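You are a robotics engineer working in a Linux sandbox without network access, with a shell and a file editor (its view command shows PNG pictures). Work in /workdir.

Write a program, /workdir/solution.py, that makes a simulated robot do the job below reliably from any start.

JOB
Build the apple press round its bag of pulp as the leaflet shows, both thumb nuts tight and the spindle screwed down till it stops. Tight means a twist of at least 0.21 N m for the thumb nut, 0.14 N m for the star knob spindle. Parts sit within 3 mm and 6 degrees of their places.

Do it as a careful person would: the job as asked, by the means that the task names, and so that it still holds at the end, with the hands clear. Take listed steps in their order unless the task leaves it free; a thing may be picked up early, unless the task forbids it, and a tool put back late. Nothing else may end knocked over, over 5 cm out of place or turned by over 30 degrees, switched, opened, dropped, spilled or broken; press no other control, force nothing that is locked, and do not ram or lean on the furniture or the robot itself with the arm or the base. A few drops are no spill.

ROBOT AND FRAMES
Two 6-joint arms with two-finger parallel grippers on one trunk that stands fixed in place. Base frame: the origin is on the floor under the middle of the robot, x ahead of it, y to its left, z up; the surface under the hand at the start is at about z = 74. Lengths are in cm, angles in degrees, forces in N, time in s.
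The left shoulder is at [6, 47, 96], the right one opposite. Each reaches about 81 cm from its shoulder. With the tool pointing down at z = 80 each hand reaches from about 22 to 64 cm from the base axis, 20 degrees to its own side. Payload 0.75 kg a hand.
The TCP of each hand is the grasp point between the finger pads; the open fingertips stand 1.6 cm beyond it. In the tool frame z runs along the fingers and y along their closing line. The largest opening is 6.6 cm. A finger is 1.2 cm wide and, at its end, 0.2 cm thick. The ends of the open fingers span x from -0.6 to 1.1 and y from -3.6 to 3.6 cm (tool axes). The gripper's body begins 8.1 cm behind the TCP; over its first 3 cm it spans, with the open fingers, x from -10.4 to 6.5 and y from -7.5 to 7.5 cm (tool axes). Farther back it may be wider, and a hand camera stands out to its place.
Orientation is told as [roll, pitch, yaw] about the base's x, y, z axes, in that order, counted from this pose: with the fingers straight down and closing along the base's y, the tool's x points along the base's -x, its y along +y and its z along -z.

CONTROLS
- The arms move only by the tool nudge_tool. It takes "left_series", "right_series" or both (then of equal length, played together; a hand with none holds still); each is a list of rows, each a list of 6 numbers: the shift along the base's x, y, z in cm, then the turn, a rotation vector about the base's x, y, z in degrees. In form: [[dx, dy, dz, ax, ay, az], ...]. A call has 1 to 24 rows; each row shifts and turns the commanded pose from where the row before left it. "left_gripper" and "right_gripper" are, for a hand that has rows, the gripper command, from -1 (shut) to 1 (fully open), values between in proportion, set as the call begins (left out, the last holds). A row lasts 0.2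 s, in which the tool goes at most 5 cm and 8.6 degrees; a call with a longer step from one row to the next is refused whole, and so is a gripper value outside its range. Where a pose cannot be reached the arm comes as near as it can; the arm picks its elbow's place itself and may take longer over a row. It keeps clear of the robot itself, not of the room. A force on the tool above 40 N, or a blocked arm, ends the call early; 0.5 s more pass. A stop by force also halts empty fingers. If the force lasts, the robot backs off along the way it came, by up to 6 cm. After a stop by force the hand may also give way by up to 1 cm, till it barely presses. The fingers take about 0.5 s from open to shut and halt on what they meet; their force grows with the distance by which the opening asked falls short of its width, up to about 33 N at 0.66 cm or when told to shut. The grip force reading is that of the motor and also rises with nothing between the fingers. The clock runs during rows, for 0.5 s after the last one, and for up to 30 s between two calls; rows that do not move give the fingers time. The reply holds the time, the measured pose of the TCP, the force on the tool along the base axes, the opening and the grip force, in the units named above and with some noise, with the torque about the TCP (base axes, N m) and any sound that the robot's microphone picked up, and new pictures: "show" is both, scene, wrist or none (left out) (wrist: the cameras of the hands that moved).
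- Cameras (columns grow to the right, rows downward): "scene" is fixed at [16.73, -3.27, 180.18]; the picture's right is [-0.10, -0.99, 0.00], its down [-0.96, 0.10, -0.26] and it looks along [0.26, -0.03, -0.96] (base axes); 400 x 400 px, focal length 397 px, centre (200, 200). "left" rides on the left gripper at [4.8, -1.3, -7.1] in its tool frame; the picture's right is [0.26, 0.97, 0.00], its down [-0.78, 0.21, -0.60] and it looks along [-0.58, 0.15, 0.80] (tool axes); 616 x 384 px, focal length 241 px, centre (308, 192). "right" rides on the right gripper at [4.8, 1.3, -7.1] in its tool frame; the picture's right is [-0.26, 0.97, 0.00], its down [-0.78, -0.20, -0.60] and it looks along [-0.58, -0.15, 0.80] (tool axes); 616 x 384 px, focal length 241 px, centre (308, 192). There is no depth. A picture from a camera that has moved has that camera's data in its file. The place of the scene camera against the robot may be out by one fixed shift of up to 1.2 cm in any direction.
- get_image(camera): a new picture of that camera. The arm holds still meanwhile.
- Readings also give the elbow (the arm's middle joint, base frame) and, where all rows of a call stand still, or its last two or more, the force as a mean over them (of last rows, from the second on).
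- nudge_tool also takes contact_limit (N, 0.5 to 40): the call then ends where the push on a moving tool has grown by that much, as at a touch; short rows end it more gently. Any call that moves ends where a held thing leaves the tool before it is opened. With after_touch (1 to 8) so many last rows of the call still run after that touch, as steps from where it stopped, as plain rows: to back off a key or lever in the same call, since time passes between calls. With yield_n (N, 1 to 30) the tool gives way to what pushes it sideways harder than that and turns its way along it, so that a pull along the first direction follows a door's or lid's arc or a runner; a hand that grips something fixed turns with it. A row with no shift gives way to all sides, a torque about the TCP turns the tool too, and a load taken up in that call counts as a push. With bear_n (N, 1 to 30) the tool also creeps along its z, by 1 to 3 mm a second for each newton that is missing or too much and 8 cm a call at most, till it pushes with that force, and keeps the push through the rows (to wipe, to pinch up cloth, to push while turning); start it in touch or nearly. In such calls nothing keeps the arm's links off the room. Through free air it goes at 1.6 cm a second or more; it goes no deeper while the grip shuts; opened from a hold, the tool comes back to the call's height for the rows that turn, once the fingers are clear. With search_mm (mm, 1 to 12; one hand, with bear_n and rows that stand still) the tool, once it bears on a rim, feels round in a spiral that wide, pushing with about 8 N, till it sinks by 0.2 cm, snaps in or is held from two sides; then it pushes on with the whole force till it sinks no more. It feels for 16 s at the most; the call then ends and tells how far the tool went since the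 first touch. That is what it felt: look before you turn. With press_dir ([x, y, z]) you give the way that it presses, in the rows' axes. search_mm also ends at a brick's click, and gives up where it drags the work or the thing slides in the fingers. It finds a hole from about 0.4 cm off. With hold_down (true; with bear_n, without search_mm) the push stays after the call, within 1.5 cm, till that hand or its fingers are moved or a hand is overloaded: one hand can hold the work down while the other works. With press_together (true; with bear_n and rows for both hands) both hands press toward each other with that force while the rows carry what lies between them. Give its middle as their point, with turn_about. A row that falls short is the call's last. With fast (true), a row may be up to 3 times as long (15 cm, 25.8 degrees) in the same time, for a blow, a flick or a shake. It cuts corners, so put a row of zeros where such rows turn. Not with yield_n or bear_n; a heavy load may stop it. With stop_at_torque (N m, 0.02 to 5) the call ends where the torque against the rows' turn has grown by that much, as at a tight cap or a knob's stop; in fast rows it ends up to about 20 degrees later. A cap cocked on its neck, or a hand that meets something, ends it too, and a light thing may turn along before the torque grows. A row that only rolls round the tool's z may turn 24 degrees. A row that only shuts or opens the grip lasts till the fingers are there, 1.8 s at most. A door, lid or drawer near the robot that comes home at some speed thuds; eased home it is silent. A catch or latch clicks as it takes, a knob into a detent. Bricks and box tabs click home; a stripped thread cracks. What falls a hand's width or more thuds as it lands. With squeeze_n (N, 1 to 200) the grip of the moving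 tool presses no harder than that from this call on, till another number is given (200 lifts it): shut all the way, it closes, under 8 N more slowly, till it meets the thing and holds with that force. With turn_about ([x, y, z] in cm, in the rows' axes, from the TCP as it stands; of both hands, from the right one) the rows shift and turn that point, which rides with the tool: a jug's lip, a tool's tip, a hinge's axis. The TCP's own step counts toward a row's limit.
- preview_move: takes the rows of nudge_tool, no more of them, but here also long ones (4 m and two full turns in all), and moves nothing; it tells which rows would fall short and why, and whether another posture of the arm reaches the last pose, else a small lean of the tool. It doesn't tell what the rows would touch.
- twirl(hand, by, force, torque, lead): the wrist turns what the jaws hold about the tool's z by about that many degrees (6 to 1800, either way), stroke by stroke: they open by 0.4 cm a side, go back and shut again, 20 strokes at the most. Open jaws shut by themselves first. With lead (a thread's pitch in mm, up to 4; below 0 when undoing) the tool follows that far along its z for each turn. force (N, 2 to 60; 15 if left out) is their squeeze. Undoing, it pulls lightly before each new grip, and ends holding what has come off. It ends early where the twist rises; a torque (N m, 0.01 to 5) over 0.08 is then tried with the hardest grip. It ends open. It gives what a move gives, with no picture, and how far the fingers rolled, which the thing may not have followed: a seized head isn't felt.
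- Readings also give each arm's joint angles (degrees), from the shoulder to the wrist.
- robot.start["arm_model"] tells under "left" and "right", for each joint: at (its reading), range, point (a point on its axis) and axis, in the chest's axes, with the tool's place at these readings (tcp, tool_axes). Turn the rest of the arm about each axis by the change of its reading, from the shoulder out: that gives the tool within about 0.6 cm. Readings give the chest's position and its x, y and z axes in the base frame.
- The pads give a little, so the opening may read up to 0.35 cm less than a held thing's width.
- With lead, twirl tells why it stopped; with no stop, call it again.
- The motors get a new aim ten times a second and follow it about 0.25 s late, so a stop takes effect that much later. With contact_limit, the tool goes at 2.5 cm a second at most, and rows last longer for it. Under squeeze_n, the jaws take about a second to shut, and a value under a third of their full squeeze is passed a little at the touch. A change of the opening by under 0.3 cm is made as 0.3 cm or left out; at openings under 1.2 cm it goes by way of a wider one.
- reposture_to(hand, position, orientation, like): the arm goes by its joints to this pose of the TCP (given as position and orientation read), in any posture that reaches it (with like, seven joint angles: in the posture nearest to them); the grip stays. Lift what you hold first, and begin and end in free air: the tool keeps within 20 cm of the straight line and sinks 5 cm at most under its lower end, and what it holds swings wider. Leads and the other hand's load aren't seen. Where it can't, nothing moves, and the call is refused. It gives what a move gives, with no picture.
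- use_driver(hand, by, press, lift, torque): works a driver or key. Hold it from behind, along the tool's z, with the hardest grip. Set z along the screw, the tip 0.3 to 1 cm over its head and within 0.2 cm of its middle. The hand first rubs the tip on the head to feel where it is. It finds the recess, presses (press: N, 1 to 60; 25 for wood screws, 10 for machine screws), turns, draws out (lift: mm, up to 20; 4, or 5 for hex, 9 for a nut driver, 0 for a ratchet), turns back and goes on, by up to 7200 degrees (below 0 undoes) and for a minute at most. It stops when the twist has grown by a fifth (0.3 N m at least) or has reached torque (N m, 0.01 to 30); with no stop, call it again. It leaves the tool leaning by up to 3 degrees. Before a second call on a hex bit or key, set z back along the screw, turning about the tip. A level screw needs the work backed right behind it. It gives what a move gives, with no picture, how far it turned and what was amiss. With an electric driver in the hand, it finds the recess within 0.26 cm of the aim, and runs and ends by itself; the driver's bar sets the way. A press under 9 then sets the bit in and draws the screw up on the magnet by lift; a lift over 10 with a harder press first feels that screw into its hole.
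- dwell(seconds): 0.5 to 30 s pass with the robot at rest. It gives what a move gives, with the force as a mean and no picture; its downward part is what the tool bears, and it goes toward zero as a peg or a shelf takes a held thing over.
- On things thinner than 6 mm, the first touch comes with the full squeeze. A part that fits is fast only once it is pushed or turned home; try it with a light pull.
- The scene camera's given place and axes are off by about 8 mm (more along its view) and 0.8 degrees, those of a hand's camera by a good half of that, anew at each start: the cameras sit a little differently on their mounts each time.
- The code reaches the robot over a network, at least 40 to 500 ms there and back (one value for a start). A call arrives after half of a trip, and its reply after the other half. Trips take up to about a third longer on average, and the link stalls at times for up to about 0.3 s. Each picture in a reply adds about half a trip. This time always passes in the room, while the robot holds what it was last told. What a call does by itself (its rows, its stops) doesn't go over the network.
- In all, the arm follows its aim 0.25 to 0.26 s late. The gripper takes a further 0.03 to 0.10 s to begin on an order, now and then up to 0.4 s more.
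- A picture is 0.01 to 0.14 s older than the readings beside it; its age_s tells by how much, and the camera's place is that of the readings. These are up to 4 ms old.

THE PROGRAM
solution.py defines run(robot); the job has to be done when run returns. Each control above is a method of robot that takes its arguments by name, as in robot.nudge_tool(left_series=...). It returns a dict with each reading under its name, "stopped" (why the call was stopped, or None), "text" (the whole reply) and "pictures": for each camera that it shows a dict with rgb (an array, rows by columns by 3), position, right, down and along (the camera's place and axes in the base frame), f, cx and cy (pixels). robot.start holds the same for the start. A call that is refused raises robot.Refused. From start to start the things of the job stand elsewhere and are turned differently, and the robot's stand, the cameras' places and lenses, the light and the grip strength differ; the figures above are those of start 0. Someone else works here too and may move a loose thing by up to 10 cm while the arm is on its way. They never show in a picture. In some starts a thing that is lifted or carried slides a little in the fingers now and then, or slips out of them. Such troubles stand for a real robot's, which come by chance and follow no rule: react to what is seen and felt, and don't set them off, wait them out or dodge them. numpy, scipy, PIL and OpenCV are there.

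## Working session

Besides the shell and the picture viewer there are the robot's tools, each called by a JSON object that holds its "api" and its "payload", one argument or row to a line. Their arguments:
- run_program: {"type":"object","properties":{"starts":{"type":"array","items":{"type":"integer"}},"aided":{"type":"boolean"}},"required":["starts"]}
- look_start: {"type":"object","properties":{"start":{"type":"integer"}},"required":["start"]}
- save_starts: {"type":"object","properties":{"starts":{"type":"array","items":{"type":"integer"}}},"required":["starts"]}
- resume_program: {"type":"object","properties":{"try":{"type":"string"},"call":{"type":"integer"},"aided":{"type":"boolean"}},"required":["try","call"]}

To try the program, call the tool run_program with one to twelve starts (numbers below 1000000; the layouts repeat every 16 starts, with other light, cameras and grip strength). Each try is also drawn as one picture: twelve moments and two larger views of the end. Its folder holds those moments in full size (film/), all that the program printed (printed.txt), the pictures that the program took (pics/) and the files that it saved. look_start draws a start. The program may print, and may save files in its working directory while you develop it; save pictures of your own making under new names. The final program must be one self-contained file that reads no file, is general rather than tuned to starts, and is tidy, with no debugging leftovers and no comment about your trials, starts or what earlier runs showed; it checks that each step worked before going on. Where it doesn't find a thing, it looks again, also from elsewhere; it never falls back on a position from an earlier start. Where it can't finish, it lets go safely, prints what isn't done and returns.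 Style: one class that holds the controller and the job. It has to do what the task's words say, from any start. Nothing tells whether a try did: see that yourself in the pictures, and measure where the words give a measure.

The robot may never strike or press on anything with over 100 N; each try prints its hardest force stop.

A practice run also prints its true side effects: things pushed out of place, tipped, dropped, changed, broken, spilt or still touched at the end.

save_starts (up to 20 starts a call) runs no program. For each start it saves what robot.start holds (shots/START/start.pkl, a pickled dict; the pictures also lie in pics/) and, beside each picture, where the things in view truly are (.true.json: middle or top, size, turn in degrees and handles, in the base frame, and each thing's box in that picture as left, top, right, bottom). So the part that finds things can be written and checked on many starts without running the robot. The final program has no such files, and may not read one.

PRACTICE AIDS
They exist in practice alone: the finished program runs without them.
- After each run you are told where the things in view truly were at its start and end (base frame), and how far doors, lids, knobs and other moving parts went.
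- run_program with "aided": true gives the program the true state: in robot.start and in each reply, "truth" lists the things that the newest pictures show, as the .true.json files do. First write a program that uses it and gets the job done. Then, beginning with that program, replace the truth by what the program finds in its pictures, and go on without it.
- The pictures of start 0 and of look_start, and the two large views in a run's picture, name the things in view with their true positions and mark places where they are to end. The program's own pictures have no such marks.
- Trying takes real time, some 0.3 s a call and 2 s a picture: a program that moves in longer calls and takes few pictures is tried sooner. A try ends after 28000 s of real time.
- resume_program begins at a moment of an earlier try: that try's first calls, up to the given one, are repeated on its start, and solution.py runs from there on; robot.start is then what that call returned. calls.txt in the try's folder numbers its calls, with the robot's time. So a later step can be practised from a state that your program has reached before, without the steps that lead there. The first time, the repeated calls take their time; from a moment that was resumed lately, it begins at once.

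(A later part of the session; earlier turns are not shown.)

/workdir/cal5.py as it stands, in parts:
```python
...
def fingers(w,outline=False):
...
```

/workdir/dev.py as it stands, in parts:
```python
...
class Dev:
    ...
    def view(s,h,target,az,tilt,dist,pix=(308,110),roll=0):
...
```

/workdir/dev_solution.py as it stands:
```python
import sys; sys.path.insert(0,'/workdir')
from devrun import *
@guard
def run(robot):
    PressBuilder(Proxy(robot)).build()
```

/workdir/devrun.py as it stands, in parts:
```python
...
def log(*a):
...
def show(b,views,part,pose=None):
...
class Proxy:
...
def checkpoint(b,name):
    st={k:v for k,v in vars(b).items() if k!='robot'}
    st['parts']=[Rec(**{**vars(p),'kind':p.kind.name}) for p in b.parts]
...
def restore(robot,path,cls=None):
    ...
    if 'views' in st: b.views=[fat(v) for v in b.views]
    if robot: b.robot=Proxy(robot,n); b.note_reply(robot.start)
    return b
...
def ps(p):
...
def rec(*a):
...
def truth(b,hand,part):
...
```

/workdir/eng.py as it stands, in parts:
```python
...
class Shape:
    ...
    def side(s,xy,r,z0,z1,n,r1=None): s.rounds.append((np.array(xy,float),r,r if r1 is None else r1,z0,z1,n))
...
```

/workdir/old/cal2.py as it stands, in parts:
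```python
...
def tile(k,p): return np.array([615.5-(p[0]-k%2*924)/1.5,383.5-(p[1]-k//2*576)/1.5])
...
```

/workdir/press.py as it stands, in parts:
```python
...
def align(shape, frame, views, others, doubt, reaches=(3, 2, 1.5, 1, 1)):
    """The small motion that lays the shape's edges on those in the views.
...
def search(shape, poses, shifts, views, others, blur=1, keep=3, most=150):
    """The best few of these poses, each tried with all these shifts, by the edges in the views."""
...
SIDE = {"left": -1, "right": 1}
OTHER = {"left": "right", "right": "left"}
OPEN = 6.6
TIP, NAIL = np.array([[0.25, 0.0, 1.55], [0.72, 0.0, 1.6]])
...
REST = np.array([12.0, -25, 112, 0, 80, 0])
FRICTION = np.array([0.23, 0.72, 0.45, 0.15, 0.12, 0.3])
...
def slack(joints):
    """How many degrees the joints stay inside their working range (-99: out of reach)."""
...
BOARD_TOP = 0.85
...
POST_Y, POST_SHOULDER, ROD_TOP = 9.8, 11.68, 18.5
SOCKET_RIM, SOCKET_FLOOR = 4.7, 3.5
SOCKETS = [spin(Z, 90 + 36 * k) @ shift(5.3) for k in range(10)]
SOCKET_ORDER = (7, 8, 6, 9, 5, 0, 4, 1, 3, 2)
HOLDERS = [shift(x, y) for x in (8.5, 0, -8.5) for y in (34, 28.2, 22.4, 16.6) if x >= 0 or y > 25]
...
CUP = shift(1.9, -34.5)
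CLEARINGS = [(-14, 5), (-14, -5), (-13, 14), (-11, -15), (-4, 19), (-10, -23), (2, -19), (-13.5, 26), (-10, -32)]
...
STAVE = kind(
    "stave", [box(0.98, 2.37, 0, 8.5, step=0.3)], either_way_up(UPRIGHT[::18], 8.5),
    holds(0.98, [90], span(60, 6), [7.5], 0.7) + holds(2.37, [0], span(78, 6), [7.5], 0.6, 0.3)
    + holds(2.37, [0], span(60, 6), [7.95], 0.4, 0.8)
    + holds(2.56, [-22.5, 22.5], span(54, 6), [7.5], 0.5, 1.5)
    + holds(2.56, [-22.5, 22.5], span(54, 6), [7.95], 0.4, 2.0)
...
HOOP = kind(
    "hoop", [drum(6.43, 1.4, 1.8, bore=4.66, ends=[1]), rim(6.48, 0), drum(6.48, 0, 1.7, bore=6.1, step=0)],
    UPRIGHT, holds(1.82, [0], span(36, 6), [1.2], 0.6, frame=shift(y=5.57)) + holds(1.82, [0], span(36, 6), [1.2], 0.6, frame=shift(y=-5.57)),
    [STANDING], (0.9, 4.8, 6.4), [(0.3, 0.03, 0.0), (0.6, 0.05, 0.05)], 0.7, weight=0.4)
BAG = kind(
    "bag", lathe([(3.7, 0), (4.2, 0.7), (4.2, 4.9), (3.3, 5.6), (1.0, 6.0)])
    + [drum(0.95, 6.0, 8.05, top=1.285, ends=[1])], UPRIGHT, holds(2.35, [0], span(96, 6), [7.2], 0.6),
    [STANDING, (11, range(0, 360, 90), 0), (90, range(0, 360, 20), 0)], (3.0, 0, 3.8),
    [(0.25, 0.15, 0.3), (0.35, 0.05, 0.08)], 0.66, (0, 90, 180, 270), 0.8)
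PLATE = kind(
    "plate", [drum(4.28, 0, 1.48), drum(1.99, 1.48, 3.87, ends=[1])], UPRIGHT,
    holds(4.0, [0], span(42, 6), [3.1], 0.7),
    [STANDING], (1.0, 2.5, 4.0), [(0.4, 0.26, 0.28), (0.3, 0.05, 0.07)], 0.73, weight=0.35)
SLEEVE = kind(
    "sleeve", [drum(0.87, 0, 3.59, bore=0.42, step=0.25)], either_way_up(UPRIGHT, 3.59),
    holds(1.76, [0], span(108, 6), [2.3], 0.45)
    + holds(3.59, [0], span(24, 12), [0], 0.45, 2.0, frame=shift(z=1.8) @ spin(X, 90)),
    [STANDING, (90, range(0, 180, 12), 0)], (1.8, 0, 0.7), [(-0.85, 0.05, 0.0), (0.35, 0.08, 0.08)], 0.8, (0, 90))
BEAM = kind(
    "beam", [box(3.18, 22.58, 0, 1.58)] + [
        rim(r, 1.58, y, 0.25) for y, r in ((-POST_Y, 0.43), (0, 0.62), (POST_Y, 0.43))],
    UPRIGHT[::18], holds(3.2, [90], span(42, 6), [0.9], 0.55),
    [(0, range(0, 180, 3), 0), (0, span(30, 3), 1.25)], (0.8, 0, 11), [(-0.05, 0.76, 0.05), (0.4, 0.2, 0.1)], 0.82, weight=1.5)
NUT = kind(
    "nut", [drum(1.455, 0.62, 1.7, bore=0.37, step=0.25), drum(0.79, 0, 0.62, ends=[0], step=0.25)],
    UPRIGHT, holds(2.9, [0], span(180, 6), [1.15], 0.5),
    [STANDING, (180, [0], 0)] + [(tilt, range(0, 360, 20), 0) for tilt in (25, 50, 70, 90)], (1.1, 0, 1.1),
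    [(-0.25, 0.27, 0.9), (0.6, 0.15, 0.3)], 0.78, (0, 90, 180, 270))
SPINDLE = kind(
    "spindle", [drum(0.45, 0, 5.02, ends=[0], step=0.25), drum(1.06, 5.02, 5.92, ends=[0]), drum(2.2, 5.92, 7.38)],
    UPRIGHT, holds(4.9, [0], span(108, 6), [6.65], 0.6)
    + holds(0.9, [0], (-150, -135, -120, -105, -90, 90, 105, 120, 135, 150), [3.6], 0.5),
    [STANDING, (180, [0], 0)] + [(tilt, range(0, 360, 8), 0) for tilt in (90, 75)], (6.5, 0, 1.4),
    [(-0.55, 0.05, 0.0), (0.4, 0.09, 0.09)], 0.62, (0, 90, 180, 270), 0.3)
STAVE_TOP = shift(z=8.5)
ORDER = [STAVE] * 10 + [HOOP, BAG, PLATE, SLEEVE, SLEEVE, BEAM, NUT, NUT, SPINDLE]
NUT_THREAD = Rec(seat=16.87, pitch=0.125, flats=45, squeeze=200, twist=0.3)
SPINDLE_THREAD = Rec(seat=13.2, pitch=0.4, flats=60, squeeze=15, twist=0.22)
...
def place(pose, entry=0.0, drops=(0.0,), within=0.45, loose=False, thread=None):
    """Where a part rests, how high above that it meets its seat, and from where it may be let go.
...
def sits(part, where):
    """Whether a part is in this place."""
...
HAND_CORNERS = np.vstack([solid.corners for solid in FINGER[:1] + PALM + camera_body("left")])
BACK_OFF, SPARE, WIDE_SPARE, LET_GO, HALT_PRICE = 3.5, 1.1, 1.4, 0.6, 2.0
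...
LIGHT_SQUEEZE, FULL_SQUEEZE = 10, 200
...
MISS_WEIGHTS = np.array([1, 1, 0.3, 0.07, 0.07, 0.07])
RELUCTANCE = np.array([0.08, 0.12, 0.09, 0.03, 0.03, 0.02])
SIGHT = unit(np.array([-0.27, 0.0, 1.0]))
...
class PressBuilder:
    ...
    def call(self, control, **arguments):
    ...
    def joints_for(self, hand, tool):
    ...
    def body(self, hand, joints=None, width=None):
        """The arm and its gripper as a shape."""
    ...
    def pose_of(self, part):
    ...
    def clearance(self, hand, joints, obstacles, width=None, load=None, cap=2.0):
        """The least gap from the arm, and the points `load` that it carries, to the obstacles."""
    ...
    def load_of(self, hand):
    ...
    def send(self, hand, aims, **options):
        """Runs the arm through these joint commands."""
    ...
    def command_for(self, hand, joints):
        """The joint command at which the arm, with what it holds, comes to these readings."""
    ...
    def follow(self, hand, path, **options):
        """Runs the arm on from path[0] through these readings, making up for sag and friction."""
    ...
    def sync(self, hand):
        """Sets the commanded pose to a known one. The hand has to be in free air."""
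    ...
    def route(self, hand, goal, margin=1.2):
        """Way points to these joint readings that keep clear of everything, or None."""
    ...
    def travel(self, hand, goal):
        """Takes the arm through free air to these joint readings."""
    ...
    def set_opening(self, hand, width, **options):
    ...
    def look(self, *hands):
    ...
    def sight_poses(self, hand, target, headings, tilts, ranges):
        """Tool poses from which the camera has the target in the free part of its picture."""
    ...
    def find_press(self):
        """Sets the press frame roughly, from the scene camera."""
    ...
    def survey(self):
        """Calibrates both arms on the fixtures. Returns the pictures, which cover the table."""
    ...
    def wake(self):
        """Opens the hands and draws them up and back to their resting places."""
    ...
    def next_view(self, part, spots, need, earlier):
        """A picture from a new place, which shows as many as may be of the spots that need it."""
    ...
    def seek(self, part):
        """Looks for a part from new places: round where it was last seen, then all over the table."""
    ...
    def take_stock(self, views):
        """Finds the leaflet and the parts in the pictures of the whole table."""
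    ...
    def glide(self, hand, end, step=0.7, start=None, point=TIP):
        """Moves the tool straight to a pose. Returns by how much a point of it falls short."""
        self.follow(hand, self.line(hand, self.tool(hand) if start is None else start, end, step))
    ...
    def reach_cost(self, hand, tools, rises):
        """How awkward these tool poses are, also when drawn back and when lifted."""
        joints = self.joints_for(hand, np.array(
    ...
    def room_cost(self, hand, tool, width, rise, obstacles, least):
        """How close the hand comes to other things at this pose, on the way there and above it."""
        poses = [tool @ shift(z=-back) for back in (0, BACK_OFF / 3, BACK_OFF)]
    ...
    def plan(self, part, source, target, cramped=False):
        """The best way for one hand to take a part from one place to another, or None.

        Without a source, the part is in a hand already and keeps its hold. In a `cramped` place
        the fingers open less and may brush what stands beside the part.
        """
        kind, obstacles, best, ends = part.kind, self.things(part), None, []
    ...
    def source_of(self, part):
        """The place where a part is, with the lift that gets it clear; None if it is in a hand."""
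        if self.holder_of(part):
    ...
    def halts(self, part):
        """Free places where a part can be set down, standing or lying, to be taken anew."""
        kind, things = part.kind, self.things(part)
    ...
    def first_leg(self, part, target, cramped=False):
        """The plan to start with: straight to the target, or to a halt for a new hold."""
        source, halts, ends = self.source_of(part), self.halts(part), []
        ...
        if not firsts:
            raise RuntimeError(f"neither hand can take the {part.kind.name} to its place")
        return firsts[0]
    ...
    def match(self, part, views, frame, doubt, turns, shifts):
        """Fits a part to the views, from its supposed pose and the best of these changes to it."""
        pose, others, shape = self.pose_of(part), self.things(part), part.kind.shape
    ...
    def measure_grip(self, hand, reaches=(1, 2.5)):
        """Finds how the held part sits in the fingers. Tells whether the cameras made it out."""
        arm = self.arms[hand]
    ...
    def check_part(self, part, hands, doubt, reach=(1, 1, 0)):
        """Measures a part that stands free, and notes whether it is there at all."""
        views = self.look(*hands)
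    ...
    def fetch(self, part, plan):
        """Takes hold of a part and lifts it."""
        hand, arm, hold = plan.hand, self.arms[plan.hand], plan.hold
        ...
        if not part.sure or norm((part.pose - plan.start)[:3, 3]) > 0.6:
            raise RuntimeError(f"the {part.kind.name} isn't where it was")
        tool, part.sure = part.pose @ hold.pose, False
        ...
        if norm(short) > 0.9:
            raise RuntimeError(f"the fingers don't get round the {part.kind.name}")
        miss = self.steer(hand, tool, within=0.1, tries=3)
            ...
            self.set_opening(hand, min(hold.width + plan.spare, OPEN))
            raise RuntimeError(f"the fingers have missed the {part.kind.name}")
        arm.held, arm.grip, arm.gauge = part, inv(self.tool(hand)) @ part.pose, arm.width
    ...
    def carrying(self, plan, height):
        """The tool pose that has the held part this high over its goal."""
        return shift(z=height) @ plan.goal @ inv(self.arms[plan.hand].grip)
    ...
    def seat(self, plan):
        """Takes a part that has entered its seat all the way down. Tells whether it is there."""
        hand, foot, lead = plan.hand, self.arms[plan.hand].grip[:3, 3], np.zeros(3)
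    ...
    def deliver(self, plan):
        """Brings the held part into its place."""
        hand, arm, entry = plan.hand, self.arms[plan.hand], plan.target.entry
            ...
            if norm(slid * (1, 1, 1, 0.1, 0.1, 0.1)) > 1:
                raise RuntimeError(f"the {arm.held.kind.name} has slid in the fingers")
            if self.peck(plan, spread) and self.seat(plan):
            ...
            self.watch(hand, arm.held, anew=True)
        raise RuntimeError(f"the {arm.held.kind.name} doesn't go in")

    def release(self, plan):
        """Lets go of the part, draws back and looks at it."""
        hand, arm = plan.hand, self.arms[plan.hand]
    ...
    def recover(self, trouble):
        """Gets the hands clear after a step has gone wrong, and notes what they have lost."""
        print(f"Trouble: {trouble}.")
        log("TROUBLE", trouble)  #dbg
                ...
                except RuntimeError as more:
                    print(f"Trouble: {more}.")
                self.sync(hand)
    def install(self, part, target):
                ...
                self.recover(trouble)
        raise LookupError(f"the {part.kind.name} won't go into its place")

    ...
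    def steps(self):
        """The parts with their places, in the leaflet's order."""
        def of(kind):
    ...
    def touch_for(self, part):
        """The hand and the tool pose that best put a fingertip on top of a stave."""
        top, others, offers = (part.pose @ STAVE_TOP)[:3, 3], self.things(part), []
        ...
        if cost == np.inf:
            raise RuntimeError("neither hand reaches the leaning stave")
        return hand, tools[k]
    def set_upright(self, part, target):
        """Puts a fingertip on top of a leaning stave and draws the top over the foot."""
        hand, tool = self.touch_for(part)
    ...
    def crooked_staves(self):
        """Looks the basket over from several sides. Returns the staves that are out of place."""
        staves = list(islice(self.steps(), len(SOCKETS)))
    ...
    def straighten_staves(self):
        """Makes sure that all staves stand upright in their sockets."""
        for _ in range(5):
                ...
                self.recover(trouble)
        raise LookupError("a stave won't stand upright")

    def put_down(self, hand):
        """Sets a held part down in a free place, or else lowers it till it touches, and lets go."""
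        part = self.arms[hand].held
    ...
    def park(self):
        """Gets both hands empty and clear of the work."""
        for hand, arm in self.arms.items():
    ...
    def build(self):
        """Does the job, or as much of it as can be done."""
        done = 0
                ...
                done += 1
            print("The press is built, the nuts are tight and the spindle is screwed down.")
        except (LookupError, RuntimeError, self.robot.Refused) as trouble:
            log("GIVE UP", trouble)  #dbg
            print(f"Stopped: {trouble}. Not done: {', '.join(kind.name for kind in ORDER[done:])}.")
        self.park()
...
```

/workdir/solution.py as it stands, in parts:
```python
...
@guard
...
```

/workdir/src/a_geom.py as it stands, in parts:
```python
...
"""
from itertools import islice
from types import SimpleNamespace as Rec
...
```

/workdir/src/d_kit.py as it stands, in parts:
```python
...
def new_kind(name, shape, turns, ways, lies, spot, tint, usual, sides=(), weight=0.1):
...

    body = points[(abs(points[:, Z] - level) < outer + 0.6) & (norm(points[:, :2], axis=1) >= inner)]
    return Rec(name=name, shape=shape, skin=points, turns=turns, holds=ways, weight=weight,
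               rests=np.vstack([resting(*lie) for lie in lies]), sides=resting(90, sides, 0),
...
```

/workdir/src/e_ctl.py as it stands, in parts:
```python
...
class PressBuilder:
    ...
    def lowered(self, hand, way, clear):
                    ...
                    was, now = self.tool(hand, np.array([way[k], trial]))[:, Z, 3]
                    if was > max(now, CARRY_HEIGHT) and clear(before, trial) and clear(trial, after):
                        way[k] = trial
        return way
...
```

```bash
cd /workdir; cat > src/g_fine.py <<'EOF'

    # -- fine moves

    def correction(self, hand, tool, point):
        """The miss at a point of the tool, a change of the joints that ends it, and their shares."""
        now = self.arms[hand].joints
        joints = now + np.vstack([np.zeros(6), np.eye(6)])
        misses = step_between(self.tool(hand, joints) @ shift(*point), tool @ shift(*point))
        rates = (misses[0] - misses[1:]) * MISS_WEIGHTS
        home = np.nan_to_num(self.joints_for(hand, tool) - now) * RELUCTANCE ** 2 / 3
        change = solve(rates @ rates.T + np.diag(RELUCTANCE ** 2),
                       rates @ (misses[0] * MISS_WEIGHTS) + home)
        return misses[0], change, norm(rates, axis=1) * abs(change)

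    def steer(self, hand, tool, point=TIP, within=0.08, tries=4):
        """Brings a point of the tool to where this pose puts it, in small steps."""
        arm = self.arms[hand]
        for _ in range(tries):
            miss, change, shares = self.correction(hand, tool, point)
            rec("steer", hand, _, miss)  #dbg
            if norm(miss * MISS_WEIGHTS) < within:
                return
            goal, active = arm.joints + change, shares >= min(0.3 * within, shares.max())
            push = active * FRICTION * np.sign(change)
            self.send(hand, [self.command_for(hand, goal) + arm.trim + push])
            arm.trim = arm.trim + 0.4 * active * (goal - arm.joints).clip(-0.5, 0.5)

    def glide(self, hand, end, step=0.7, start=None, point=TIP):
        """Moves the tool straight to a pose. Returns by how much a point of it falls short."""
        start = self.tool(hand) if start is None else start
        way = step_between(start, end)
        count = int(max(norm(way[:3]) / step, norm(way[3:]) / (6 * step))) + 1
        poses = stepped(start, way * np.linspace(0, 1, count + 1)[:, None])
        self.follow(hand, self.joints_for(hand, poses))
        return ((end - self.tool(hand)) @ shift(*point))[:3, 3]

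    # -- choosing a hold

    def reach_cost(self, hand, tools, rises):
        """How awkward these tool poses are, also when drawn back and when lifted."""
        joints = self.joints_for(hand, np.array(
            [tools, tools @ shift(z=-BACK_OFF), shift(z=rises) @ tools]))
        room = slack(joints).min(0)
        low = moved(tools, HAND_CORNERS)[..., Z].min(-1)
        roll = abs(joints[0][..., [3, 5]]).sum(-1)
        stretch = (60 - joints[[0, 2]][..., 2].min(0)).clip(0, None)
        cost = 8 / (2 + room.clip(0, None)) + np.nan_to_num((roll / 200) ** 2 + stretch ** 2 / 200)
        return np.where((room > 1) & (low > 0.1), cost, np.inf)

    def room_cost(self, hand, tool, width, rise, obstacles, least):
        """How close the hand comes to other things at this pose, on the way there and above it."""
        poses = [tool @ shift(z=-back) for back in (0, BACK_OFF / 3, BACK_OFF)]
        poses += [shift(z=up) @ tool for up in np.arange(rise, 0, -1.5)]
        gap = self.clearance(hand, self.joints_for(hand, np.array(poses)), obstacles,
                             min(width, OPEN), cap=0.8).min()
        return np.inf if gap < least else 4 * max(0.8 - gap, 0) ** 2 + 15 * max(0.1 - gap, 0)

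    def cheapest_hold(self, hand, ways, ends, obstacles, limit):
        """The cost, the hold and the choice at each end of a hand's best move under the limit.

        The room round the hand is slow to work out, so only the front runners are checked for it.
        """
        prices = np.array([hold.price for hold in ways])
        for end in ends:
            end.costs = self.reach_cost(hand, end.tools, end.rises) + end.drops
            end.checked = np.zeros(end.costs.shape, bool)
        for impatience in np.arange(0, 3, 0.003):
            costs = [end.costs + impatience * ~end.checked for end in ends]
            totals = prices + sum(cost.min(1) for cost in costs)
            k = totals.argmin()
            if totals[k] >= limit:
                break
            choice = [cost[k].argmin() for cost in costs]
            fresh = [(end, j) for end, j in zip(ends, choice) if not end.checked[k, j]]
            if not fresh:
                return totals[k], ways[k], choice
            end, j = fresh[-1]
            end.checked[k, j] = True
            end.costs[k, j] += self.room_cost(hand, end.tools[k, j], ways[k].width + end.spare,
                                              end.rises[j], obstacles, end.least)
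        return None

    def plan(self, part, source, target, cramped=False):
        """The best way for one hand to take a part from one place to another, or None.

        Without a source, the part is in a hand already and keeps its hold. In a `cramped` place
        the fingers open less and may brush what stands beside the part.
        """
        kind, obstacles, best = part.kind, self.things(part), None
        hands, ways, spare = list(SIDE), kind.holds, LET_GO if cramped else SPARE
        if source is None:
            hands = [self.hand_with(part)]
            arm = self.arms[hands[0]]
            ways = [Rec(pose=inv(arm.grip), width=arm.gauge + 0.1, price=0)]
        grips = np.array([hold.pose for hold in ways])[:, None]

        def end_at(where, heights, opening, least):
            drops = np.repeat(heights, len(kind.turns))
            poses = where.pose @ np.tile(kind.turns, (len(heights), 1, 1))
            return Rec(poses=poses, tools=shift(z=drops) @ poses @ grips, drops=drops,
                       rises=where.rise - drops, spare=opening, least=least)

        ends = [end_at(source, [0], spare, -0.2 if cramped else 0.1)] if source else []
        ends.append(end_at(target, target.drops, LET_GO, -0.15))
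        for hand in hands:
            found = self.cheapest_hold(hand, ways, ends, obstacles, best.cost if best else np.inf)
            if found:
                cost, hold, choice = found
                best = Rec(hand=hand, hold=hold, cost=cost, target=target, spare=spare,
                           start=ends[0].poses[choice[0]], goal=ends[-1].poses[choice[-1]],
                           drop=ends[-1].drops[choice[-1]])
        return best

    def source_of(self, part):
        """The place where a part is, with the lift that gets it clear; None if it is in a hand."""
        if self.hand_with(part):
            return None
        others, points = self.things(part), moved(part.pose, part.kind.skin)
        for entry in np.arange(0, 9.5, 0.3):
            if distance(others, points + (0, 0, entry + 0.5), 1).min() > 0.35:
                break
        return place(part.pose, entry)

    def halts(self, part):
        """Free places where a part can be set down, standing or lying, to be taken anew."""
        kind, things = part.kind, self.things(part)
        clearings = [shift(x, y, BOARD_TOP) for x, y in CLEARINGS]
        standing = [place(pose) for pose in clearings]
        lying = [place(pose @ side) for pose in clearings for side in kind.sides]
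        if kind is SPINDLE:
            standing = [place(CUP @ shift(z=BOARD_TOP), 2.95)]
        if kind is STAVE:
            standing = [*map(socket_place, SOCKET_ORDER[:-5:-1]), *map(holder_place, HOLDERS[::-1])]

        def free(one):
            others, room = (things[len(self.fixed):], 0.3) if one.entry else (things[2:], 1.5)
            elsewhere = self.hand_with(part) or not sits(part, one)
            return elsewhere and distance(others, moved(one.pose, kind.skin), 2).min() > room

        return [*islice(filter(free, standing), 5), *islice(filter(free, lying), 16)]

    def first_leg(self, part, target, cramped=False):
        """The plan to start with: straight to the target, or to a halt for a new hold."""
        source, halts, last_halts = self.source_of(part), self.halts(part), []
        best = self.plan(part, source, target, cramped)
        for count, halt in enumerate(halts):
            if best and (best.cost < 2 * HALT_PRICE or count > 4):
                break
            last = self.plan(part, halt, target)
            first = last and self.plan(part, source, halt, cramped)
            if last:
                last_halts.append(halt)
            if first:
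                first.cost += last.cost + HALT_PRICE
                best = best if best and best.cost <= first.cost else first
        if best:
            return best
        firsts = [self.plan(part, source, halt, cramped) for halt in halts]
        firsts = sorted(filter(None, firsts), key=lambda plan: plan.cost)
        for first in firsts:
            if any(self.plan(part, first.target, halt) for halt in last_halts[:4]):
                return first
        if firsts:
            return firsts[0]
        if cramped:
            raise RuntimeError(f"neither hand can take the {part.kind.name} to its place")
        return self.first_leg(part, target, cramped=True)
EOF
cat > src/h_hand.py <<'EOF'

    # -- watching the work

    def watch(self, hand, part, anew=False):
        """Puts the other hand's camera where it sees the part across this hand's view."""
        other, pose = OTHER[hand], self.pose_of(part)
        points = moved(pose, part.kind.skin[::len(part.kind.skin) // 60 + 1])
        target = (points.mean(0) + pose[:3, 3]) / 2
        own_ray = target - (self.tool(hand) @ self.arms[hand].mount)[:3, 3]
        obstacles, screens = self.things() + self.body(hand), self.things(part) + self.body(hand)
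        tools = np.vstack([self.tool(other)[None], self.sight_poses(
            other, target, span(75, 15), range(-10, 80, 10), (21, 25, 30, 36, 44))])
        joints = self.joints_for(other, tools)
        rays = target - (tools @ self.arms[other].mount)[:, :3, 3]
        costs = (norm(rays, axis=1) / 10 + 4 * (unit(rays) @ unit(own_ray)) ** 2
                 + 6 * (unit(rays)[:, Z] + 0.5) ** 2 + 1e3 * (slack(joints) < 4))
        costs[0] += 1e3 * (angle_between(rays[0], tools[0, :3, :3] @ SIGHT) > 18) - 0.5
        costs += 3 * anew * (angle_between(rays, rays[0]) < 25)
        offers = []
        for k in np.argsort(costs)[:120]:
            if costs[k] > 100 or len(offers) > 3 and costs[k] > min(offers)[0]:
                break
            if self.clearance(other, joints[k], obstacles, cap=4.5)[0] > 4:
                offers.append((costs[k] + 4 * hidden(screens, target - rays[k], points).mean(), k))
        for _, k in sorted(offers)[:4]:
            log("watch", _, k, rays[k], unit(rays[k]) @ unit(own_ray))  #dbg
            if k == 0:
                return
            if self.route(other, joints[k]):
                self.travel(other, joints[k])
                return

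    def match(self, part, views, frame, doubt, turns=EYE[None], shifts=NO_SHIFT):
        """Fits a part to the views, from its supposed pose and the best of these changes to it."""
        pose, others, shape, fits = self.pose_of(part), self.things(part), part.kind.shape, []
        starts = search(shape, frame @ turns @ inv(frame) @ pose, shifts @ frame[:3, :3].T,
                        views, others, 1, 4)
        for start in [pose] + starts:
            fit = align(placed(shape, start), start @ inv(pose) @ frame, views, others, doubt,
                        (2, 1.5, 1, 1, 1))
            fit.pose = fit.change @ start
            fits.append(fit)
        return max(fits, key=lambda fit: fit.share + 0.02 * (fit is fits[0]))

    def measure_grip(self, hand, reaches=(1, 2.5)):
        """Finds how the held part sits in the fingers. Tells whether the cameras made it out."""
        arm = self.arms[hand]
        views, kind = self.look(OTHER[hand], hand), arm.held.kind
        if arm.width < 0.88 * arm.gauge - 0.3:
            raise RuntimeError(f"the {kind.name} has slipped")
        frame = self.tool(hand) @ shift(*TIP) @ shift(z=-0.6)
        for reach in reaches:
            slides = span(0.8 * reach, 0.1)
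            fit = self.match(arm.held, views, frame, [0.2, 0.15, 0.2, 3, 4, 3],
                             spin(Y, span(12 * reach, 2)), grid(slides, span(0.2, 0.1), slides))
            log("grip", six_of(inv(frame) @ fit.pose @ inv(self.pose_of(arm.held)) @ frame), round(fit.share, 2), fit.count)  #dbg
            if fit.share > 0.8 * kind.usual:
                break
        arm.grip = inv(self.tool(hand)) @ fit.pose
        show(self, views, arm.held)  #dbg
        return fit.share > 0.72 * kind.usual

    def check_part(self, part, hands, doubt, reach=(1, 1, 0)):
        """Measures a part that stands free, and notes whether it is there at all."""
        views = self.look(*hands)
        fit = self.match(part, views, shift(*part.pose[:3, 3]), doubt,
                         shifts=grid(*[span(half, 0.1) for half in reach]))
        log("part", step_between(part.pose, fit.pose), round(fit.share, 2), fit.count)  #dbg
        show(self, views, part, fit.pose)  #dbg
        part.sure = fit.share > 0.72 * part.kind.usual
        if part.sure:
            part.pose = fit.pose

    # -- taking and placing

    def fetch(self, part, plan):
        """Takes hold of a part and lifts it."""
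        hand, arm, hold = plan.hand, self.arms[plan.hand], plan.hold
        part.pose, rise = plan.start, self.source_of(part).rise
        opening = min(hold.width + plan.spare, OPEN)
        self.set_opening(hand, opening)
        self.go_to(hand, part.pose @ hold.pose @ shift(z=-BACK_OFF))
        self.check_part(part, [hand], (0.15, 0.15, 0.03, 1, 1, 1))
        if not part.sure or norm((part.pose - plan.start)[:3, 3]) > 0.6:
            raise RuntimeError(f"the {part.kind.name} isn't where it was")
        tool, part.sure = part.pose @ hold.pose, False
        self.steer(hand, tool @ shift(z=-2.5), within=0.1)
        if norm(self.glide(hand, tool)) > 0.9:
            raise RuntimeError(f"the fingers don't get round the {part.kind.name}")
        self.steer(hand, tool, within=0.1, tries=3)
        self.set_opening(hand, 0)
        log("shut", arm.width, hold.width, (self.tool(hand) - tool)[:3, 3])  #dbg
        if abs(arm.width + 0.1 - hold.width) > 0.25 + 0.12 * hold.width:
            self.set_opening(hand, opening)
            raise RuntimeError(f"the fingers have missed the {part.kind.name}")
        arm.held, arm.grip, arm.gauge = part, inv(self.tool(hand)) @ part.pose, arm.width
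        self.glide(hand, shift(z=rise) @ tool, 0.5)
        log("lift", (shift(z=rise) @ tool - self.tool(hand))[:3, 3], arm.width, arm.force)  #dbg

    def carrying(self, plan, height):
        """The tool pose that has the held part this high over its goal."""
        return shift(z=height) @ plan.goal @ inv(self.arms[plan.hand].grip)

    def peck(self, plan, spread):
        """Lowers the held part into the mouth of its seat. Tells whether it went in.

        Where it lands on the rim, the next try aims anew, and up to `spread` to one side.
        """
        hand, entry, foot = plan.hand, plan.target.entry, self.arms[plan.hand].grip[:3, 3]
        above, inside = [self.carrying(plan, h) for h in (entry + 0.5, max(entry - 0.7, plan.drop))]
        lead = np.zeros(3)
        self.steer(hand, above, foot)
        for k in range(5 if spread else 3):
            aside = (spin(Z, 90 * k + 170 * spread) @ shift(spread * (k > 0)))[:3, 3]
            aim = shift(*lead + aside)
            if k:
                self.glide(hand, aim @ above)
            short = self.glide(hand, aim @ inside, 0.3, aim @ above, foot)
            log("enter", lead, aside, short - lead, self.arms[hand].force)  #dbg
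            if short[Z] < -0.3:
                push = np.array([0, 0, max(short[Z], -0.45)])
                short = self.glide(hand, shift(*push) @ aim @ inside, 0.3, aim @ inside, foot) - push
                log("  push", short - lead, self.arms[hand].force)  #dbg
            if short[Z] > -0.3:
                return True
            lead += 0.6 * (short - lead) * (1, 1, 0)
        return False

    def lower(self, plan, height, lead=(0, 0, 0)):
        """Lowers the held part to this height over its goal. Returns its miss, None if unseen."""
        hand, arm = plan.hand, self.arms[plan.hand]
        now = (self.pose_of(arm.held) - plan.goal)[Z, 3]
        if now > max(height, plan.drop) + 0.1:
            start, end = [shift(*lead) @ self.carrying(plan, one) for one in (now, height)]
            self.glide(hand, end, 0.5, start)
        seen = self.measure_grip(hand)
        log("seat", (self.pose_of(arm.held) - plan.goal)[:3, 3], lead, arm.force)  #dbg
        return (self.pose_of(arm.held) - plan.goal)[:3, 3] if seen else None

    def seat(self, plan):
        """Takes a part that has entered its seat all the way down. Tells whether it is there."""
        hand, foot, lead = plan.hand, self.arms[plan.hand].grip[:3, 3], np.zeros(3)
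        if plan.target.loose and self.lower(plan, 0.45) is not None:
            for _ in range(3):
                self.steer(hand, self.carrying(plan, 0.4), foot, 0.05)
                miss = self.lower(plan, -0.05, lead)
                if miss is None or norm(miss[:2]) < 0.13:
                    break
                lead -= 0.7 * miss.clip(-0.3, 0.3) * (1, 1, 0)
        else:
            miss = self.lower(plan, plan.drop - 0.05)
        highest, widest = plan.drop + 0.22, max(plan.target.within, 0.4)
        if miss is None or miss[Z] > highest:
            miss = self.lower(plan, plan.drop - 0.25, lead)
        return miss is not None and miss[Z] < highest and norm(miss[:2]) < widest

    def deliver(self, plan):
        """Brings the held part into its place."""
        hand, arm, target = plan.hand, self.arms[plan.hand], plan.target
        self.go_to(hand, self.carrying(plan, target.rise))
        self.watch(hand, arm.held)
        for spread in 0, 0.16, 0.27:
            before = arm.grip
            self.steer(hand, self.carrying(plan, target.entry + 0.8), before[:3, 3], 0.2)
            self.measure_grip(hand, [2.5])
            if norm(step_between(inv(before), inv(arm.grip)) * (1, 1, 1, 0.1, 0.1, 0.1)) > 1:
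                raise RuntimeError(f"the {arm.held.kind.name} has slid in the fingers")
            if self.peck(plan, spread) and self.seat(plan):
                return
            self.glide(hand, self.carrying(plan, target.rise), 0.5)
            self.sync(hand)
            self.watch(hand, arm.held, anew=True)
        raise RuntimeError(f"the {arm.held.kind.name} doesn't go in")

    def release(self, plan):
        """Lets go of the part, draws back and looks at it."""
        hand, arm = plan.hand, self.arms[plan.hand]
        part, tool = arm.held, self.tool(hand)
        part.pose, arm.held = plan.goal, None
        self.set_opening(hand, min(plan.hold.width + LET_GO, OPEN))
        self.glide(hand, tool @ shift(z=-BACK_OFF))
        self.check_part(part, [OTHER[hand], hand], (0.15, 0.15, 0.15, 2, 2, 2))

    def recover(self, trouble):
        """Gets the hands clear after a step has gone wrong, and notes what they have lost."""
        print(f"Trouble: {trouble}.")
        log("TROUBLE", trouble)  #dbg
        self.call("dwell", seconds=0.5)
        for hand, arm in self.arms.items():
            if arm.held is not None and arm.width < 0.5 * arm.gauge:
                pose = self.pose_of(arm.held)
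                fall = moved(pose, arm.held.kind.skin)[:, Z].min() - BOARD_TOP
                arm.held.pose, arm.held.sure, arm.held = shift(z=-fall) @ pose, False, None
            tool, others = self.tool(hand), self.things(arm.held)
            if self.clearance(hand, arm.joints, others, load=self.load_of(hand))[0] < 1:
                away = tool @ shift(z=-BACK_OFF) if arm.held is None else shift(z=1) @ tool
                try:
                    self.glide(hand, away)
                except self.troubles as more:
                    print(f"Trouble: {more}.")
                self.sync(hand)

    def install(self, part, target):
        """Gets a part into its place and sees it there, whatever happens to it on the way."""
        for _ in range(12):
            try:
                in_hand = self.hand_with(part)
                if not in_hand and not part.sure:
                    self.seek(part)
                if not in_hand and sits(part, target):
                    if target.thread:
                        self.screw(part, target)
                    return
                plan = self.first_leg(part, target)
                log("MOVE", part.kind.name, ps(plan))  #dbg
                if not in_hand:
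                    self.fetch(part, plan)
                self.deliver(plan)
                self.release(plan)
            except self.troubles as trouble:
                self.recover(trouble)
        raise LookupError(f"the {part.kind.name} won't go into its place")
EOF
cat > src/i_screw.py <<'EOF'

    # -- screwing

    def arc(self, part, target):
        """The hand and the hold that give the longest clockwise stroke.

        The arc's `door` is an angle along it at which the hand can come and go.
        """
        turns, things, best = spin(Z, np.arange(270, -270, -6.0)), self.things(part), None
        axis = target.pose[:2, 3]
        ends = shift(*axis, np.array([[part.pose[Z, 3]], [target.thread.seat]]))
        slanted = [hold for hold in part.kind.holds
                   if hold.width > 2 and 15 < np.degrees(np.arcsin(hold.pose[X, Z])) < 62]
        for hand, hold in product(SIDE, slanted):
            tools, opening = ends @ turns @ hold.pose, min(hold.width + WIDE_SPARE, OPEN)
            joints = self.joints_for(hand, tools)
            good = ((slack(joints) > 3) & (joints[..., 2] > 42)).all(0)
            if good.any():
                good[good] = self.clearance(hand, joints[1, good], things, opening, cap=0.5) > 0.15
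            good[1:] &= abs(np.diff(joints[0], axis=0)).max(1) < 25
            roomy, first = (slack(self.joints_for(hand, tools @ shift(z=-BACK_OFF))) > 0).all(0), 0
            for last in range(len(turns)):
                first = max(first, last - 21) if good[last] else last + 1
                length, doors = 6 * (last - first), 6 * np.flatnonzero(roomy[first:last + 1])
                worth = length - 20 * hold.price
                if len(doors) and (best is None or worth > best.worth):
                    best = Rec(hand=hand, axis=axis, first=turns[first] @ hold.pose, length=length,
                               door=doors[len(doors) // 2], width=hold.width, opening=opening,
                               worth=worth)
        if best is None or best.length < 30:
            raise RuntimeError(f"neither hand can turn the {part.kind.name}")
        return best

    def on_arc(self, arc, part, angles):
        """Tool poses at these angles along the arc, at the part's present height."""
        return shift(*arc.axis, part.pose[Z, 3]) @ spin(Z, -np.asarray(angles)) @ arc.first

    def swing(self, arc, part, start, end, step=6.0, twist=None):
        """Turns the tool along the arc. Tells whether the twist limit ended that."""
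        count = int(abs(end - start) / step + 0.99) or 2
        tools = self.on_arc(arc, part, np.linspace(start, end, count + 1))
        return self.follow(arc.hand, self.joints_for(arc.hand, tools), twist)

    def stroke(self, arc, part, thread, start, squeeze, gentle):
        """Grips a part and turns it on. Returns the angle reached and whether it got stiff."""
        hand, arm, tool = arc.hand, self.arms[arc.hand], self.on_arc(arc, part, start)
        end, step, twist = (start + 36, 1.5, thread.twist) if gentle else (arc.length, 6.0, 0.15)
        self.sync(hand)
        self.steer(hand, tool, within=0.12)
        self.set_opening(hand, 0, squeeze_n=squeeze)
        gripped = arm.width > 0.75 * arc.width
        w0 = arm.width  #dbg
        stiff = gripped and self.swing(arc, part, start, min(end, arc.length), step, twist)
        turned = -six_of(self.tool(hand) @ inv(tool))[3 + Z]
        log("stroke", "%.0f+%.0f" % (start, turned), "w %.2f %.2f" % (w0, arm.width), (self.tool(hand) - self.on_arc(arc, part, start + turned))[:3, 3], gentle, stiff)  #dbg
        self.set_opening(hand, arc.opening, squeeze_n=FULL_SQUEEZE)
        if not gripped:
            raise RuntimeError(f"the fingers have missed the {part.kind.name}")
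        sunk = min(thread.pitch * turned / 360, max(part.pose[Z, 3] - thread.seat, 0))
        part.pose = shift(z=-sunk) @ part.pose
        return start + turned, stiff

    def screw(self, part, target):
        """Screws a part down that stands on its thread, stroke by stroke, till it is tight.

        While it runs free, a light grip keeps the press from being shaken. Once it gets stiff, the
        strokes are slow and begin on its flats, so that the grip itself adds no twist. It is tight
        when two of those in a row end at the full twist.
        """
        thread, arc, stops, seated = target.thread, self.arc(part, target), 0, 0
        hand, angle, door = arc.hand, arc.door, self.on_arc(arc, part, arc.door)
        log("ARC", hand, arc.length, arc.door, angle_between(arc.first[:3, 2], -EYE[2, :3]))  #dbg
        self.travel(OTHER[hand], REST)
        self.set_opening(hand, arc.opening)
        self.go_to(hand, door @ shift(z=-BACK_OFF))
        self.steer(hand, door @ shift(z=-2.5), within=0.12)
        self.glide(hand, door)
        for count in range(120):
            if count % 3 == 0:
                self.check_part(part, [hand], (0.03, 0.03, 0.2, 0.5, 0.5, 0.1), (0, 0, 0.6))
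                log("Z", count, part.pose[:3, 3], part.sure)  #dbg
                if not sits(part, target):
                    raise RuntimeError(f"the {part.kind.name} isn't on its thread")
            on_flats = (angle - 3) % thread.flats
            start = on_flats if stops and on_flats < arc.length - 15 else 0
            self.swing(arc, part, angle, start)
            seated += part.pose[Z, 3] < thread.seat + 0.05
            squeeze = thread.squeeze if stops or seated > 4 else LIGHT_SQUEEZE
            angle, stiff = self.stroke(arc, part, thread, start, squeeze, gentle=stops > 0)
            stops = stops + 1 if stiff else 0
            if stops > 2:
                break
        self.sync(hand)
        self.swing(arc, part, angle, arc.door)
        self.glide(hand, self.on_arc(arc, part, arc.door) @ shift(z=-BACK_OFF))
        if stops <= 2:
            raise LookupError(f"the {part.kind.name} doesn't get tight")
        self.watch(hand, part)
        self.check_part(part, [OTHER[hand], hand], (0.1, 0.1, 0.2, 0.5, 0.5, 0.1), (0, 0, 1.5))
        log("TIGHT", part.pose[:3, 3], part.sure)  #dbg
        truth(self, OTHER[hand], part)  #dbg
        if not part.sure or part.pose[Z, 3] > thread.seat + 0.4:
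            raise RuntimeError(f"the {part.kind.name} isn't seen to be down")
EOF
cat > src/j_job.py <<'EOF'

    # -- setting staves upright

    def crooked_staves(self):
        """Looks the basket over from several sides. Returns the staves that are out of place."""
        staves = list(islice(self.steps(), len(SOCKETS)))
        tops = np.array([(target.pose @ STAVE_TOP)[:3, 3] + (0, 0, 0.2) for _, target in staves])
        need, views = np.ones(len(tops)), []
        for _ in range(4):
            views.append(self.next_view(None, tops, need, views))
        for part, target in staves:
            part.pose = target.pose
        for part, target in staves:
            fit = self.match(part, views, target.pose, (0.1, 0.1, 0.1, 2, 3, 2),
                             spin(Y, span(10, 1)))
            part.sure = fit.share > 0.72 * STAVE.usual
            part.pose = fit.pose if part.sure else part.pose
            log("review", "%.2f" % fit.share, fit.count, ((fit.pose - target.pose) @ STAVE.middle)[:3, 3])  #dbg
        return [(part, target) for part, target in staves if not (part.sure and sits(part, target))]

    def touch_for(self, part):
        """The hand and the tool pose that best put a fingertip on top of a stave."""
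        top, others, offers = (part.pose @ STAVE_TOP)[:3, 3], self.things(part), []
        tools = shift(*top) @ pointing(*grid(span(90, 10), range(15, 76, 6)).T) @ shift(*-NAIL)
        for hand in SIDE:
            costs = self.reach_cost(hand, tools, 2) + 2 * tools[:, Z, Z]
            offers += [(costs[k] + self.room_cost(hand, tools[k], 0, 2, others, 0.3), hand, k)
                       for k in np.flatnonzero(np.isfinite(costs))]
        cost, hand, k = min(offers, default=(np.inf, None, 0))
        log("touch", cost, hand, tools[k][:3, 2])  #dbg
        if cost == np.inf:
            raise RuntimeError("neither hand reaches the leaning stave")
        return hand, tools[k]

    def set_upright(self, part, target):
        """Puts a fingertip on top of a leaning stave and draws the top over the foot."""
        hand, tool = self.touch_for(part)
        x, y, _ = ((target.pose - part.pose) @ STAVE_TOP)[:3, 3]
        way = shift([0, 0, x, x], [0, 0, y, y], [0.6, -0.25, -0.25, 2]) @ tool
        self.set_opening(hand, SPARE)
        self.go_to(hand, shift(z=2) @ tool)
        self.look(hand)
        self.set_opening(hand, 0)
        self.steer(hand, way[0], NAIL)
        for start, end in zip(way, way[1:]):
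            self.glide(hand, end, 0.3, start)
            log("upright", (end - self.tool(hand))[:3, 3], self.arms[hand].force)  #dbg
        self.set_opening(hand, SPARE)

    def straighten_staves(self):
        """Makes sure that all staves stand upright in their sockets."""
        for _ in range(5):
            try:
                crooked = self.crooked_staves()
                if not crooked:
                    return
                for part, target in crooked:
                    if part.sure and norm((part.pose - target.pose)[:3, 3]) < 0.3:
                        self.set_upright(part, target)
                    else:
                        self.install(part, target)
            except self.troubles as trouble:
                self.recover(trouble)
        raise LookupError("a stave won't stand upright")

    # -- the job

    def steps(self):
        """The parts with their places, in the leaflet's order."""
        def of(kind):
            return [part for part in self.parts if part.kind is kind]

        def posts(kind):
            parts = sorted(of(kind), key=lambda part: 0 if part.pose is None else -part.pose[Y, 3])
            return zip(parts, (POST_Y, -POST_Y))

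        yield from zip(of(STAVE), map(socket_place, SOCKET_ORDER))
        yield of(HOOP)[0], place(shift(z=10.6), 1.4, within=0.3, loose=True)
        yield of(BAG)[0], place(shift(z=SOCKET_FLOOR), 8.9, within=0.26, loose=True)
        yield of(PLATE)[0], place(shift(z=9.3), 3.1, within=0.26, loose=True)
        for sleeve, y in posts(SLEEVE):
            yield sleeve, place(shift(0, y, POST_SHOULDER), ROD_TOP - POST_SHOULDER, (0, 1, 2))
        yield of(BEAM)[0], place(shift(z=15.28), ROD_TOP - 15.28, within=0.3)
        for nut, y in posts(NUT):
            yield nut, place(shift(0, y, 17.63), ROD_TOP - 17.63, thread=NUT_THREAD)
        yield of(SPINDLE)[0], place(shift(z=14.8), 2.06, (0, 0.6), thread=SPINDLE_THREAD)

    def put_down(self, hand):
        """Sets a held part down in a free place, or else lowers it till it touches, and lets go."""
        arm, part = self.arms[hand], self.arms[hand].held
        for halt in self.halts(part):
            try:
                plan = self.plan(part, None, halt)
                if plan:
                    self.deliver(plan)
                    self.release(plan)
            except self.troubles as trouble:
                self.recover(trouble)
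            if arm.held is None:
                return
        self.nudge(hand, [[0, 0, -1.5, 0, 0, 0]] * 20, contact_limit=12)
        part.pose, arm.held = self.pose_of(part), None
        self.set_opening(hand, min(arm.width + SPARE, OPEN))
        self.sync(hand)

    def park(self):
        """Gets both hands empty and clear of the work."""
        for hand, arm in self.arms.items():
            for _ in range(3):
                try:
                    if arm.held is not None:
                        self.put_down(hand)
                    self.travel(hand, REST)
                    break
                except self.troubles as trouble:
                    self.recover(trouble)

    def build(self):
        """Does the job, or as much of it as can be done."""
        done = 0
        try:
            self.wake()
            self.find_press()
            self.take_stock(self.survey())
            checkpoint(self, "stock")  #dbg
            for part, target in self.steps():
                log("STEP", done, part.kind.name)  #dbg
                if part.kind is HOOP:
                    self.straighten_staves()
                self.install(part, target)
                checkpoint(self, "step%d" % done)  #dbg
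                done += 1
            print("The press is built, the nuts are tight and the spindle is screwed down.")
        except (LookupError, *self.troubles) as trouble:
            log("GIVE UP", trouble)  #dbg
            print(f"Stopped: {trouble}. Not done: {', '.join(kind.name for kind in ORDER[done:])}.")
        self.park()


def run(robot):
    PressBuilder(robot).build()
EOF
sed -i 's/^from itertools import islice$/from itertools import islice, product/' src/a_geom.py
cat > build.sh <<'EOF'
#!/bin/bash
cd /workdir && cat src/[a-z]_*.py > press.py && grep -v "#dbg$" press.py > final.py && python - <<'E'
import ast,builtins,re
s=open('/workdir/final.py').read(); t=ast.parse(s)
for i,l in enumerate(s.split('\n')):
    if len(l)>100: print('long',i+1,len(l),l.strip()[:60])
words=re.findall(r'[A-Za-z_]\w*',s)
from collections import Counter; c=Counter(words)
for n in ast.walk(t):
    if isinstance(n,ast.FunctionDef):
        if c[n.name]<2 and n.name not in('__init__','run'): print('unused def',n.name)
        st={x.id for x in ast.walk(n) if isinstance(x,ast.Name) and isinstance(x.ctx,ast.Store)}|{a.arg for a in n.args.args}
        ld={x.id for x in ast.walk(n) if isinstance(x,ast.Name) and isinstance(x.ctx,ast.Load)}
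        if st-ld-{'_','self'}: print('unused var',n.name,st-ld-{'_','self'})
stored={x.id for x in ast.walk(t) if isinstance(x,ast.Name) and isinstance(x.ctx,ast.Store)}|{x.name for x in ast.walk(t) if isinstance(x,(ast.FunctionDef,ast.ClassDef,ast.ExceptHandler))}|{x.arg for x in ast.walk(t) if isinstance(x,ast.arg)}|{(x.asname or x.name) for x in ast.walk(t) if isinstance(x,ast.alias)}
loaded={x.id for x in ast.walk(t) if isinstance(x,ast.Name) and isinstance(x.ctx,ast.Load)}
print('undefined',loaded-stored-set(dir(builtins)),'unused',{x for x in stored-loaded if x and x.isupper()})
meths={x.name for x in ast.walk(t) if isinstance(x,ast.FunctionDef)}|{'robot','troubles','base','fixed','parts','arms'}
print('unknown attrs',set(re.findall(r'self\.(\w+)',s))-meths, len(s.split('\n')),'lines')
E
EOF
./build.sh
python - <<'EOF'
s=open('/workdir/devrun.py').read()
s=s.replace("if k!='robot'}","if k not in('robot','troubles')}")
s=s.replace("    if robot: b.robot=Proxy(robot,n)","    b.troubles=(RuntimeError,robot.Refused) if robot else (RuntimeError,)\n    if robot: b.robot=Proxy(robot,n)")
open('/workdir/devrun.py','w').write(s)
EOF
```

```text
long 604 101 body = points[(abs(points[:, Z] - level) < outer + 0.6) & (n
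long 970 101 if was > max(now, CARRY_HEIGHT) and clear(before, trial) and
long 1363 101 """The miss at a point of the tool, a change of the joints t
long 1638 101 short = self.glide(hand, shift(*push) @ aim @ inside, 0.3, a
undefined set() unused set()
unknown attrs set() 1966 lines
```

```bash
cd /workdir; python - <<'EOF'
def edit(p, pairs):
    s=open(p).read()
    for a,b in pairs:
        assert s.count(a)==1,(p,a,s.count(a))
        s=s.replace(a,b)
    open(p,'w').write(s)
edit('src/d_kit.py',[('''    body = points[(abs(points[:, Z] - level) < outer + 0.6) & (norm(points[:, :2], axis=1) >= inner)]
''','''    body = points[abs(points[:, Z] - level) < outer + 0.6]
    body = body[norm(body[:, :2], axis=1) >= inner]
''')])
edit('src/e_ctl.py',[('''                    if was > max(now, CARRY_HEIGHT) and clear(before, trial) and clear(trial, after):
''','''                    lower = was > max(now, CARRY_HEIGHT)
                    if lower and clear(before, trial) and clear(trial, after):
''')])
edit('src/g_fine.py',[('"""The miss at a point of the tool, a change of the joints that ends it, and their shares."""','"""The miss at a point of the tool, the joint changes that end it, and their shares."""')])
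edit('src/h_hand.py',[('''                push = np.array([0, 0, max(short[Z], -0.45)])
                short = self.glide(hand, shift(*push) @ aim @ inside, 0.3, aim @ inside, foot) - push
''','''                push, start = np.array([0, 0, max(short[Z], -0.45)]), aim @ inside
                short = self.glide(hand, shift(*push) @ start, 0.3, start, foot) - push
''')])
EOF
./build.sh
mkdir -p /tmp/oldp && cat src_044/[a-z]_*.py > /tmp/oldp/press.py
cat > t39.py <<'EOF'
import sys
if sys.argv[1]=='old':
    import importlib.util; sp=importlib.util.spec_from_file_location('press','/tmp/oldp/press.py'); m=importlib.util.module_from_spec(sp); sys.modules['press']=m; sp.loader.exec_module(m)
import t36
from t36 import *
t36.COMPARE=False
for k in sys.argv[2:]:
    b=restore(None,'runs/040_start%s/stock.ck'%k,Sim); dry(b,True)
    for part,target in list(b.steps())[-3:]:
        a=b.arc(part,target); print(a.hand,a.length,a.door,a.first[:3,2])
    print([a.joints for a in b.arms.values()])
EOF
export OMP_NUM_THREADS=1 OPENBLAS_NUM_THREADS=1; (time python t39.py old 43 37 > o1.txt 2>&1 &  python t39.py new 43 37 > o2.txt 2>&1; wait); diff o1.txt o2.txt && echo same; wc -l o1.txt; tail -4 o2.txt
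```

```text
undefined set() unused set()
unknown attrs set() 1968 lines
same
58 o1.txt
left 102 54 [ 0.74  0.08 -0.67]
right 126 66 [-0.18  0.25 -0.95]
right 126 66 [-0.14  0.65 -0.74]
[array([ 25.29,  51.34,  37.45,  62.5 ,  72.62, -75.75]), array([ 49.97,  23.7 ,  83.54, -43.65,  42.76,  68.59])]
real	0m53.556s
user	0m52.873s
sys	0m0.372s
```

```bash
cd /workdir; cp -r src src_045; cp dev_solution.py solution.py; cat st.py
```

```text
import sys,glob,re
for d in sorted(glob.glob('runs/%s_start*'%sys.argv[1]),key=lambda s:int(s.split('start')[1])):
    out=[]
    for l in open(d+'/log.txt'):
        w=l.split()
        if not w: continue
        if w[0]=='STEP': out.append(' %s:'%w[1])
        elif w[0]=='MOVE': out.append(w[2][0].upper()+w[5][1:])
        elif w[0]=='enter': out.append('.')
        elif w[0]=='seat': out.append('s')
        elif w[0]=='TROUBLE':
            if not out[-1].endswith('!!!'): out[-1]+='!'
        elif w[0]=='identify' and out: out.append('?')
        elif w[0]=='END': out.append(' END')
    print(d.split('start')[1],''.join(out))
```

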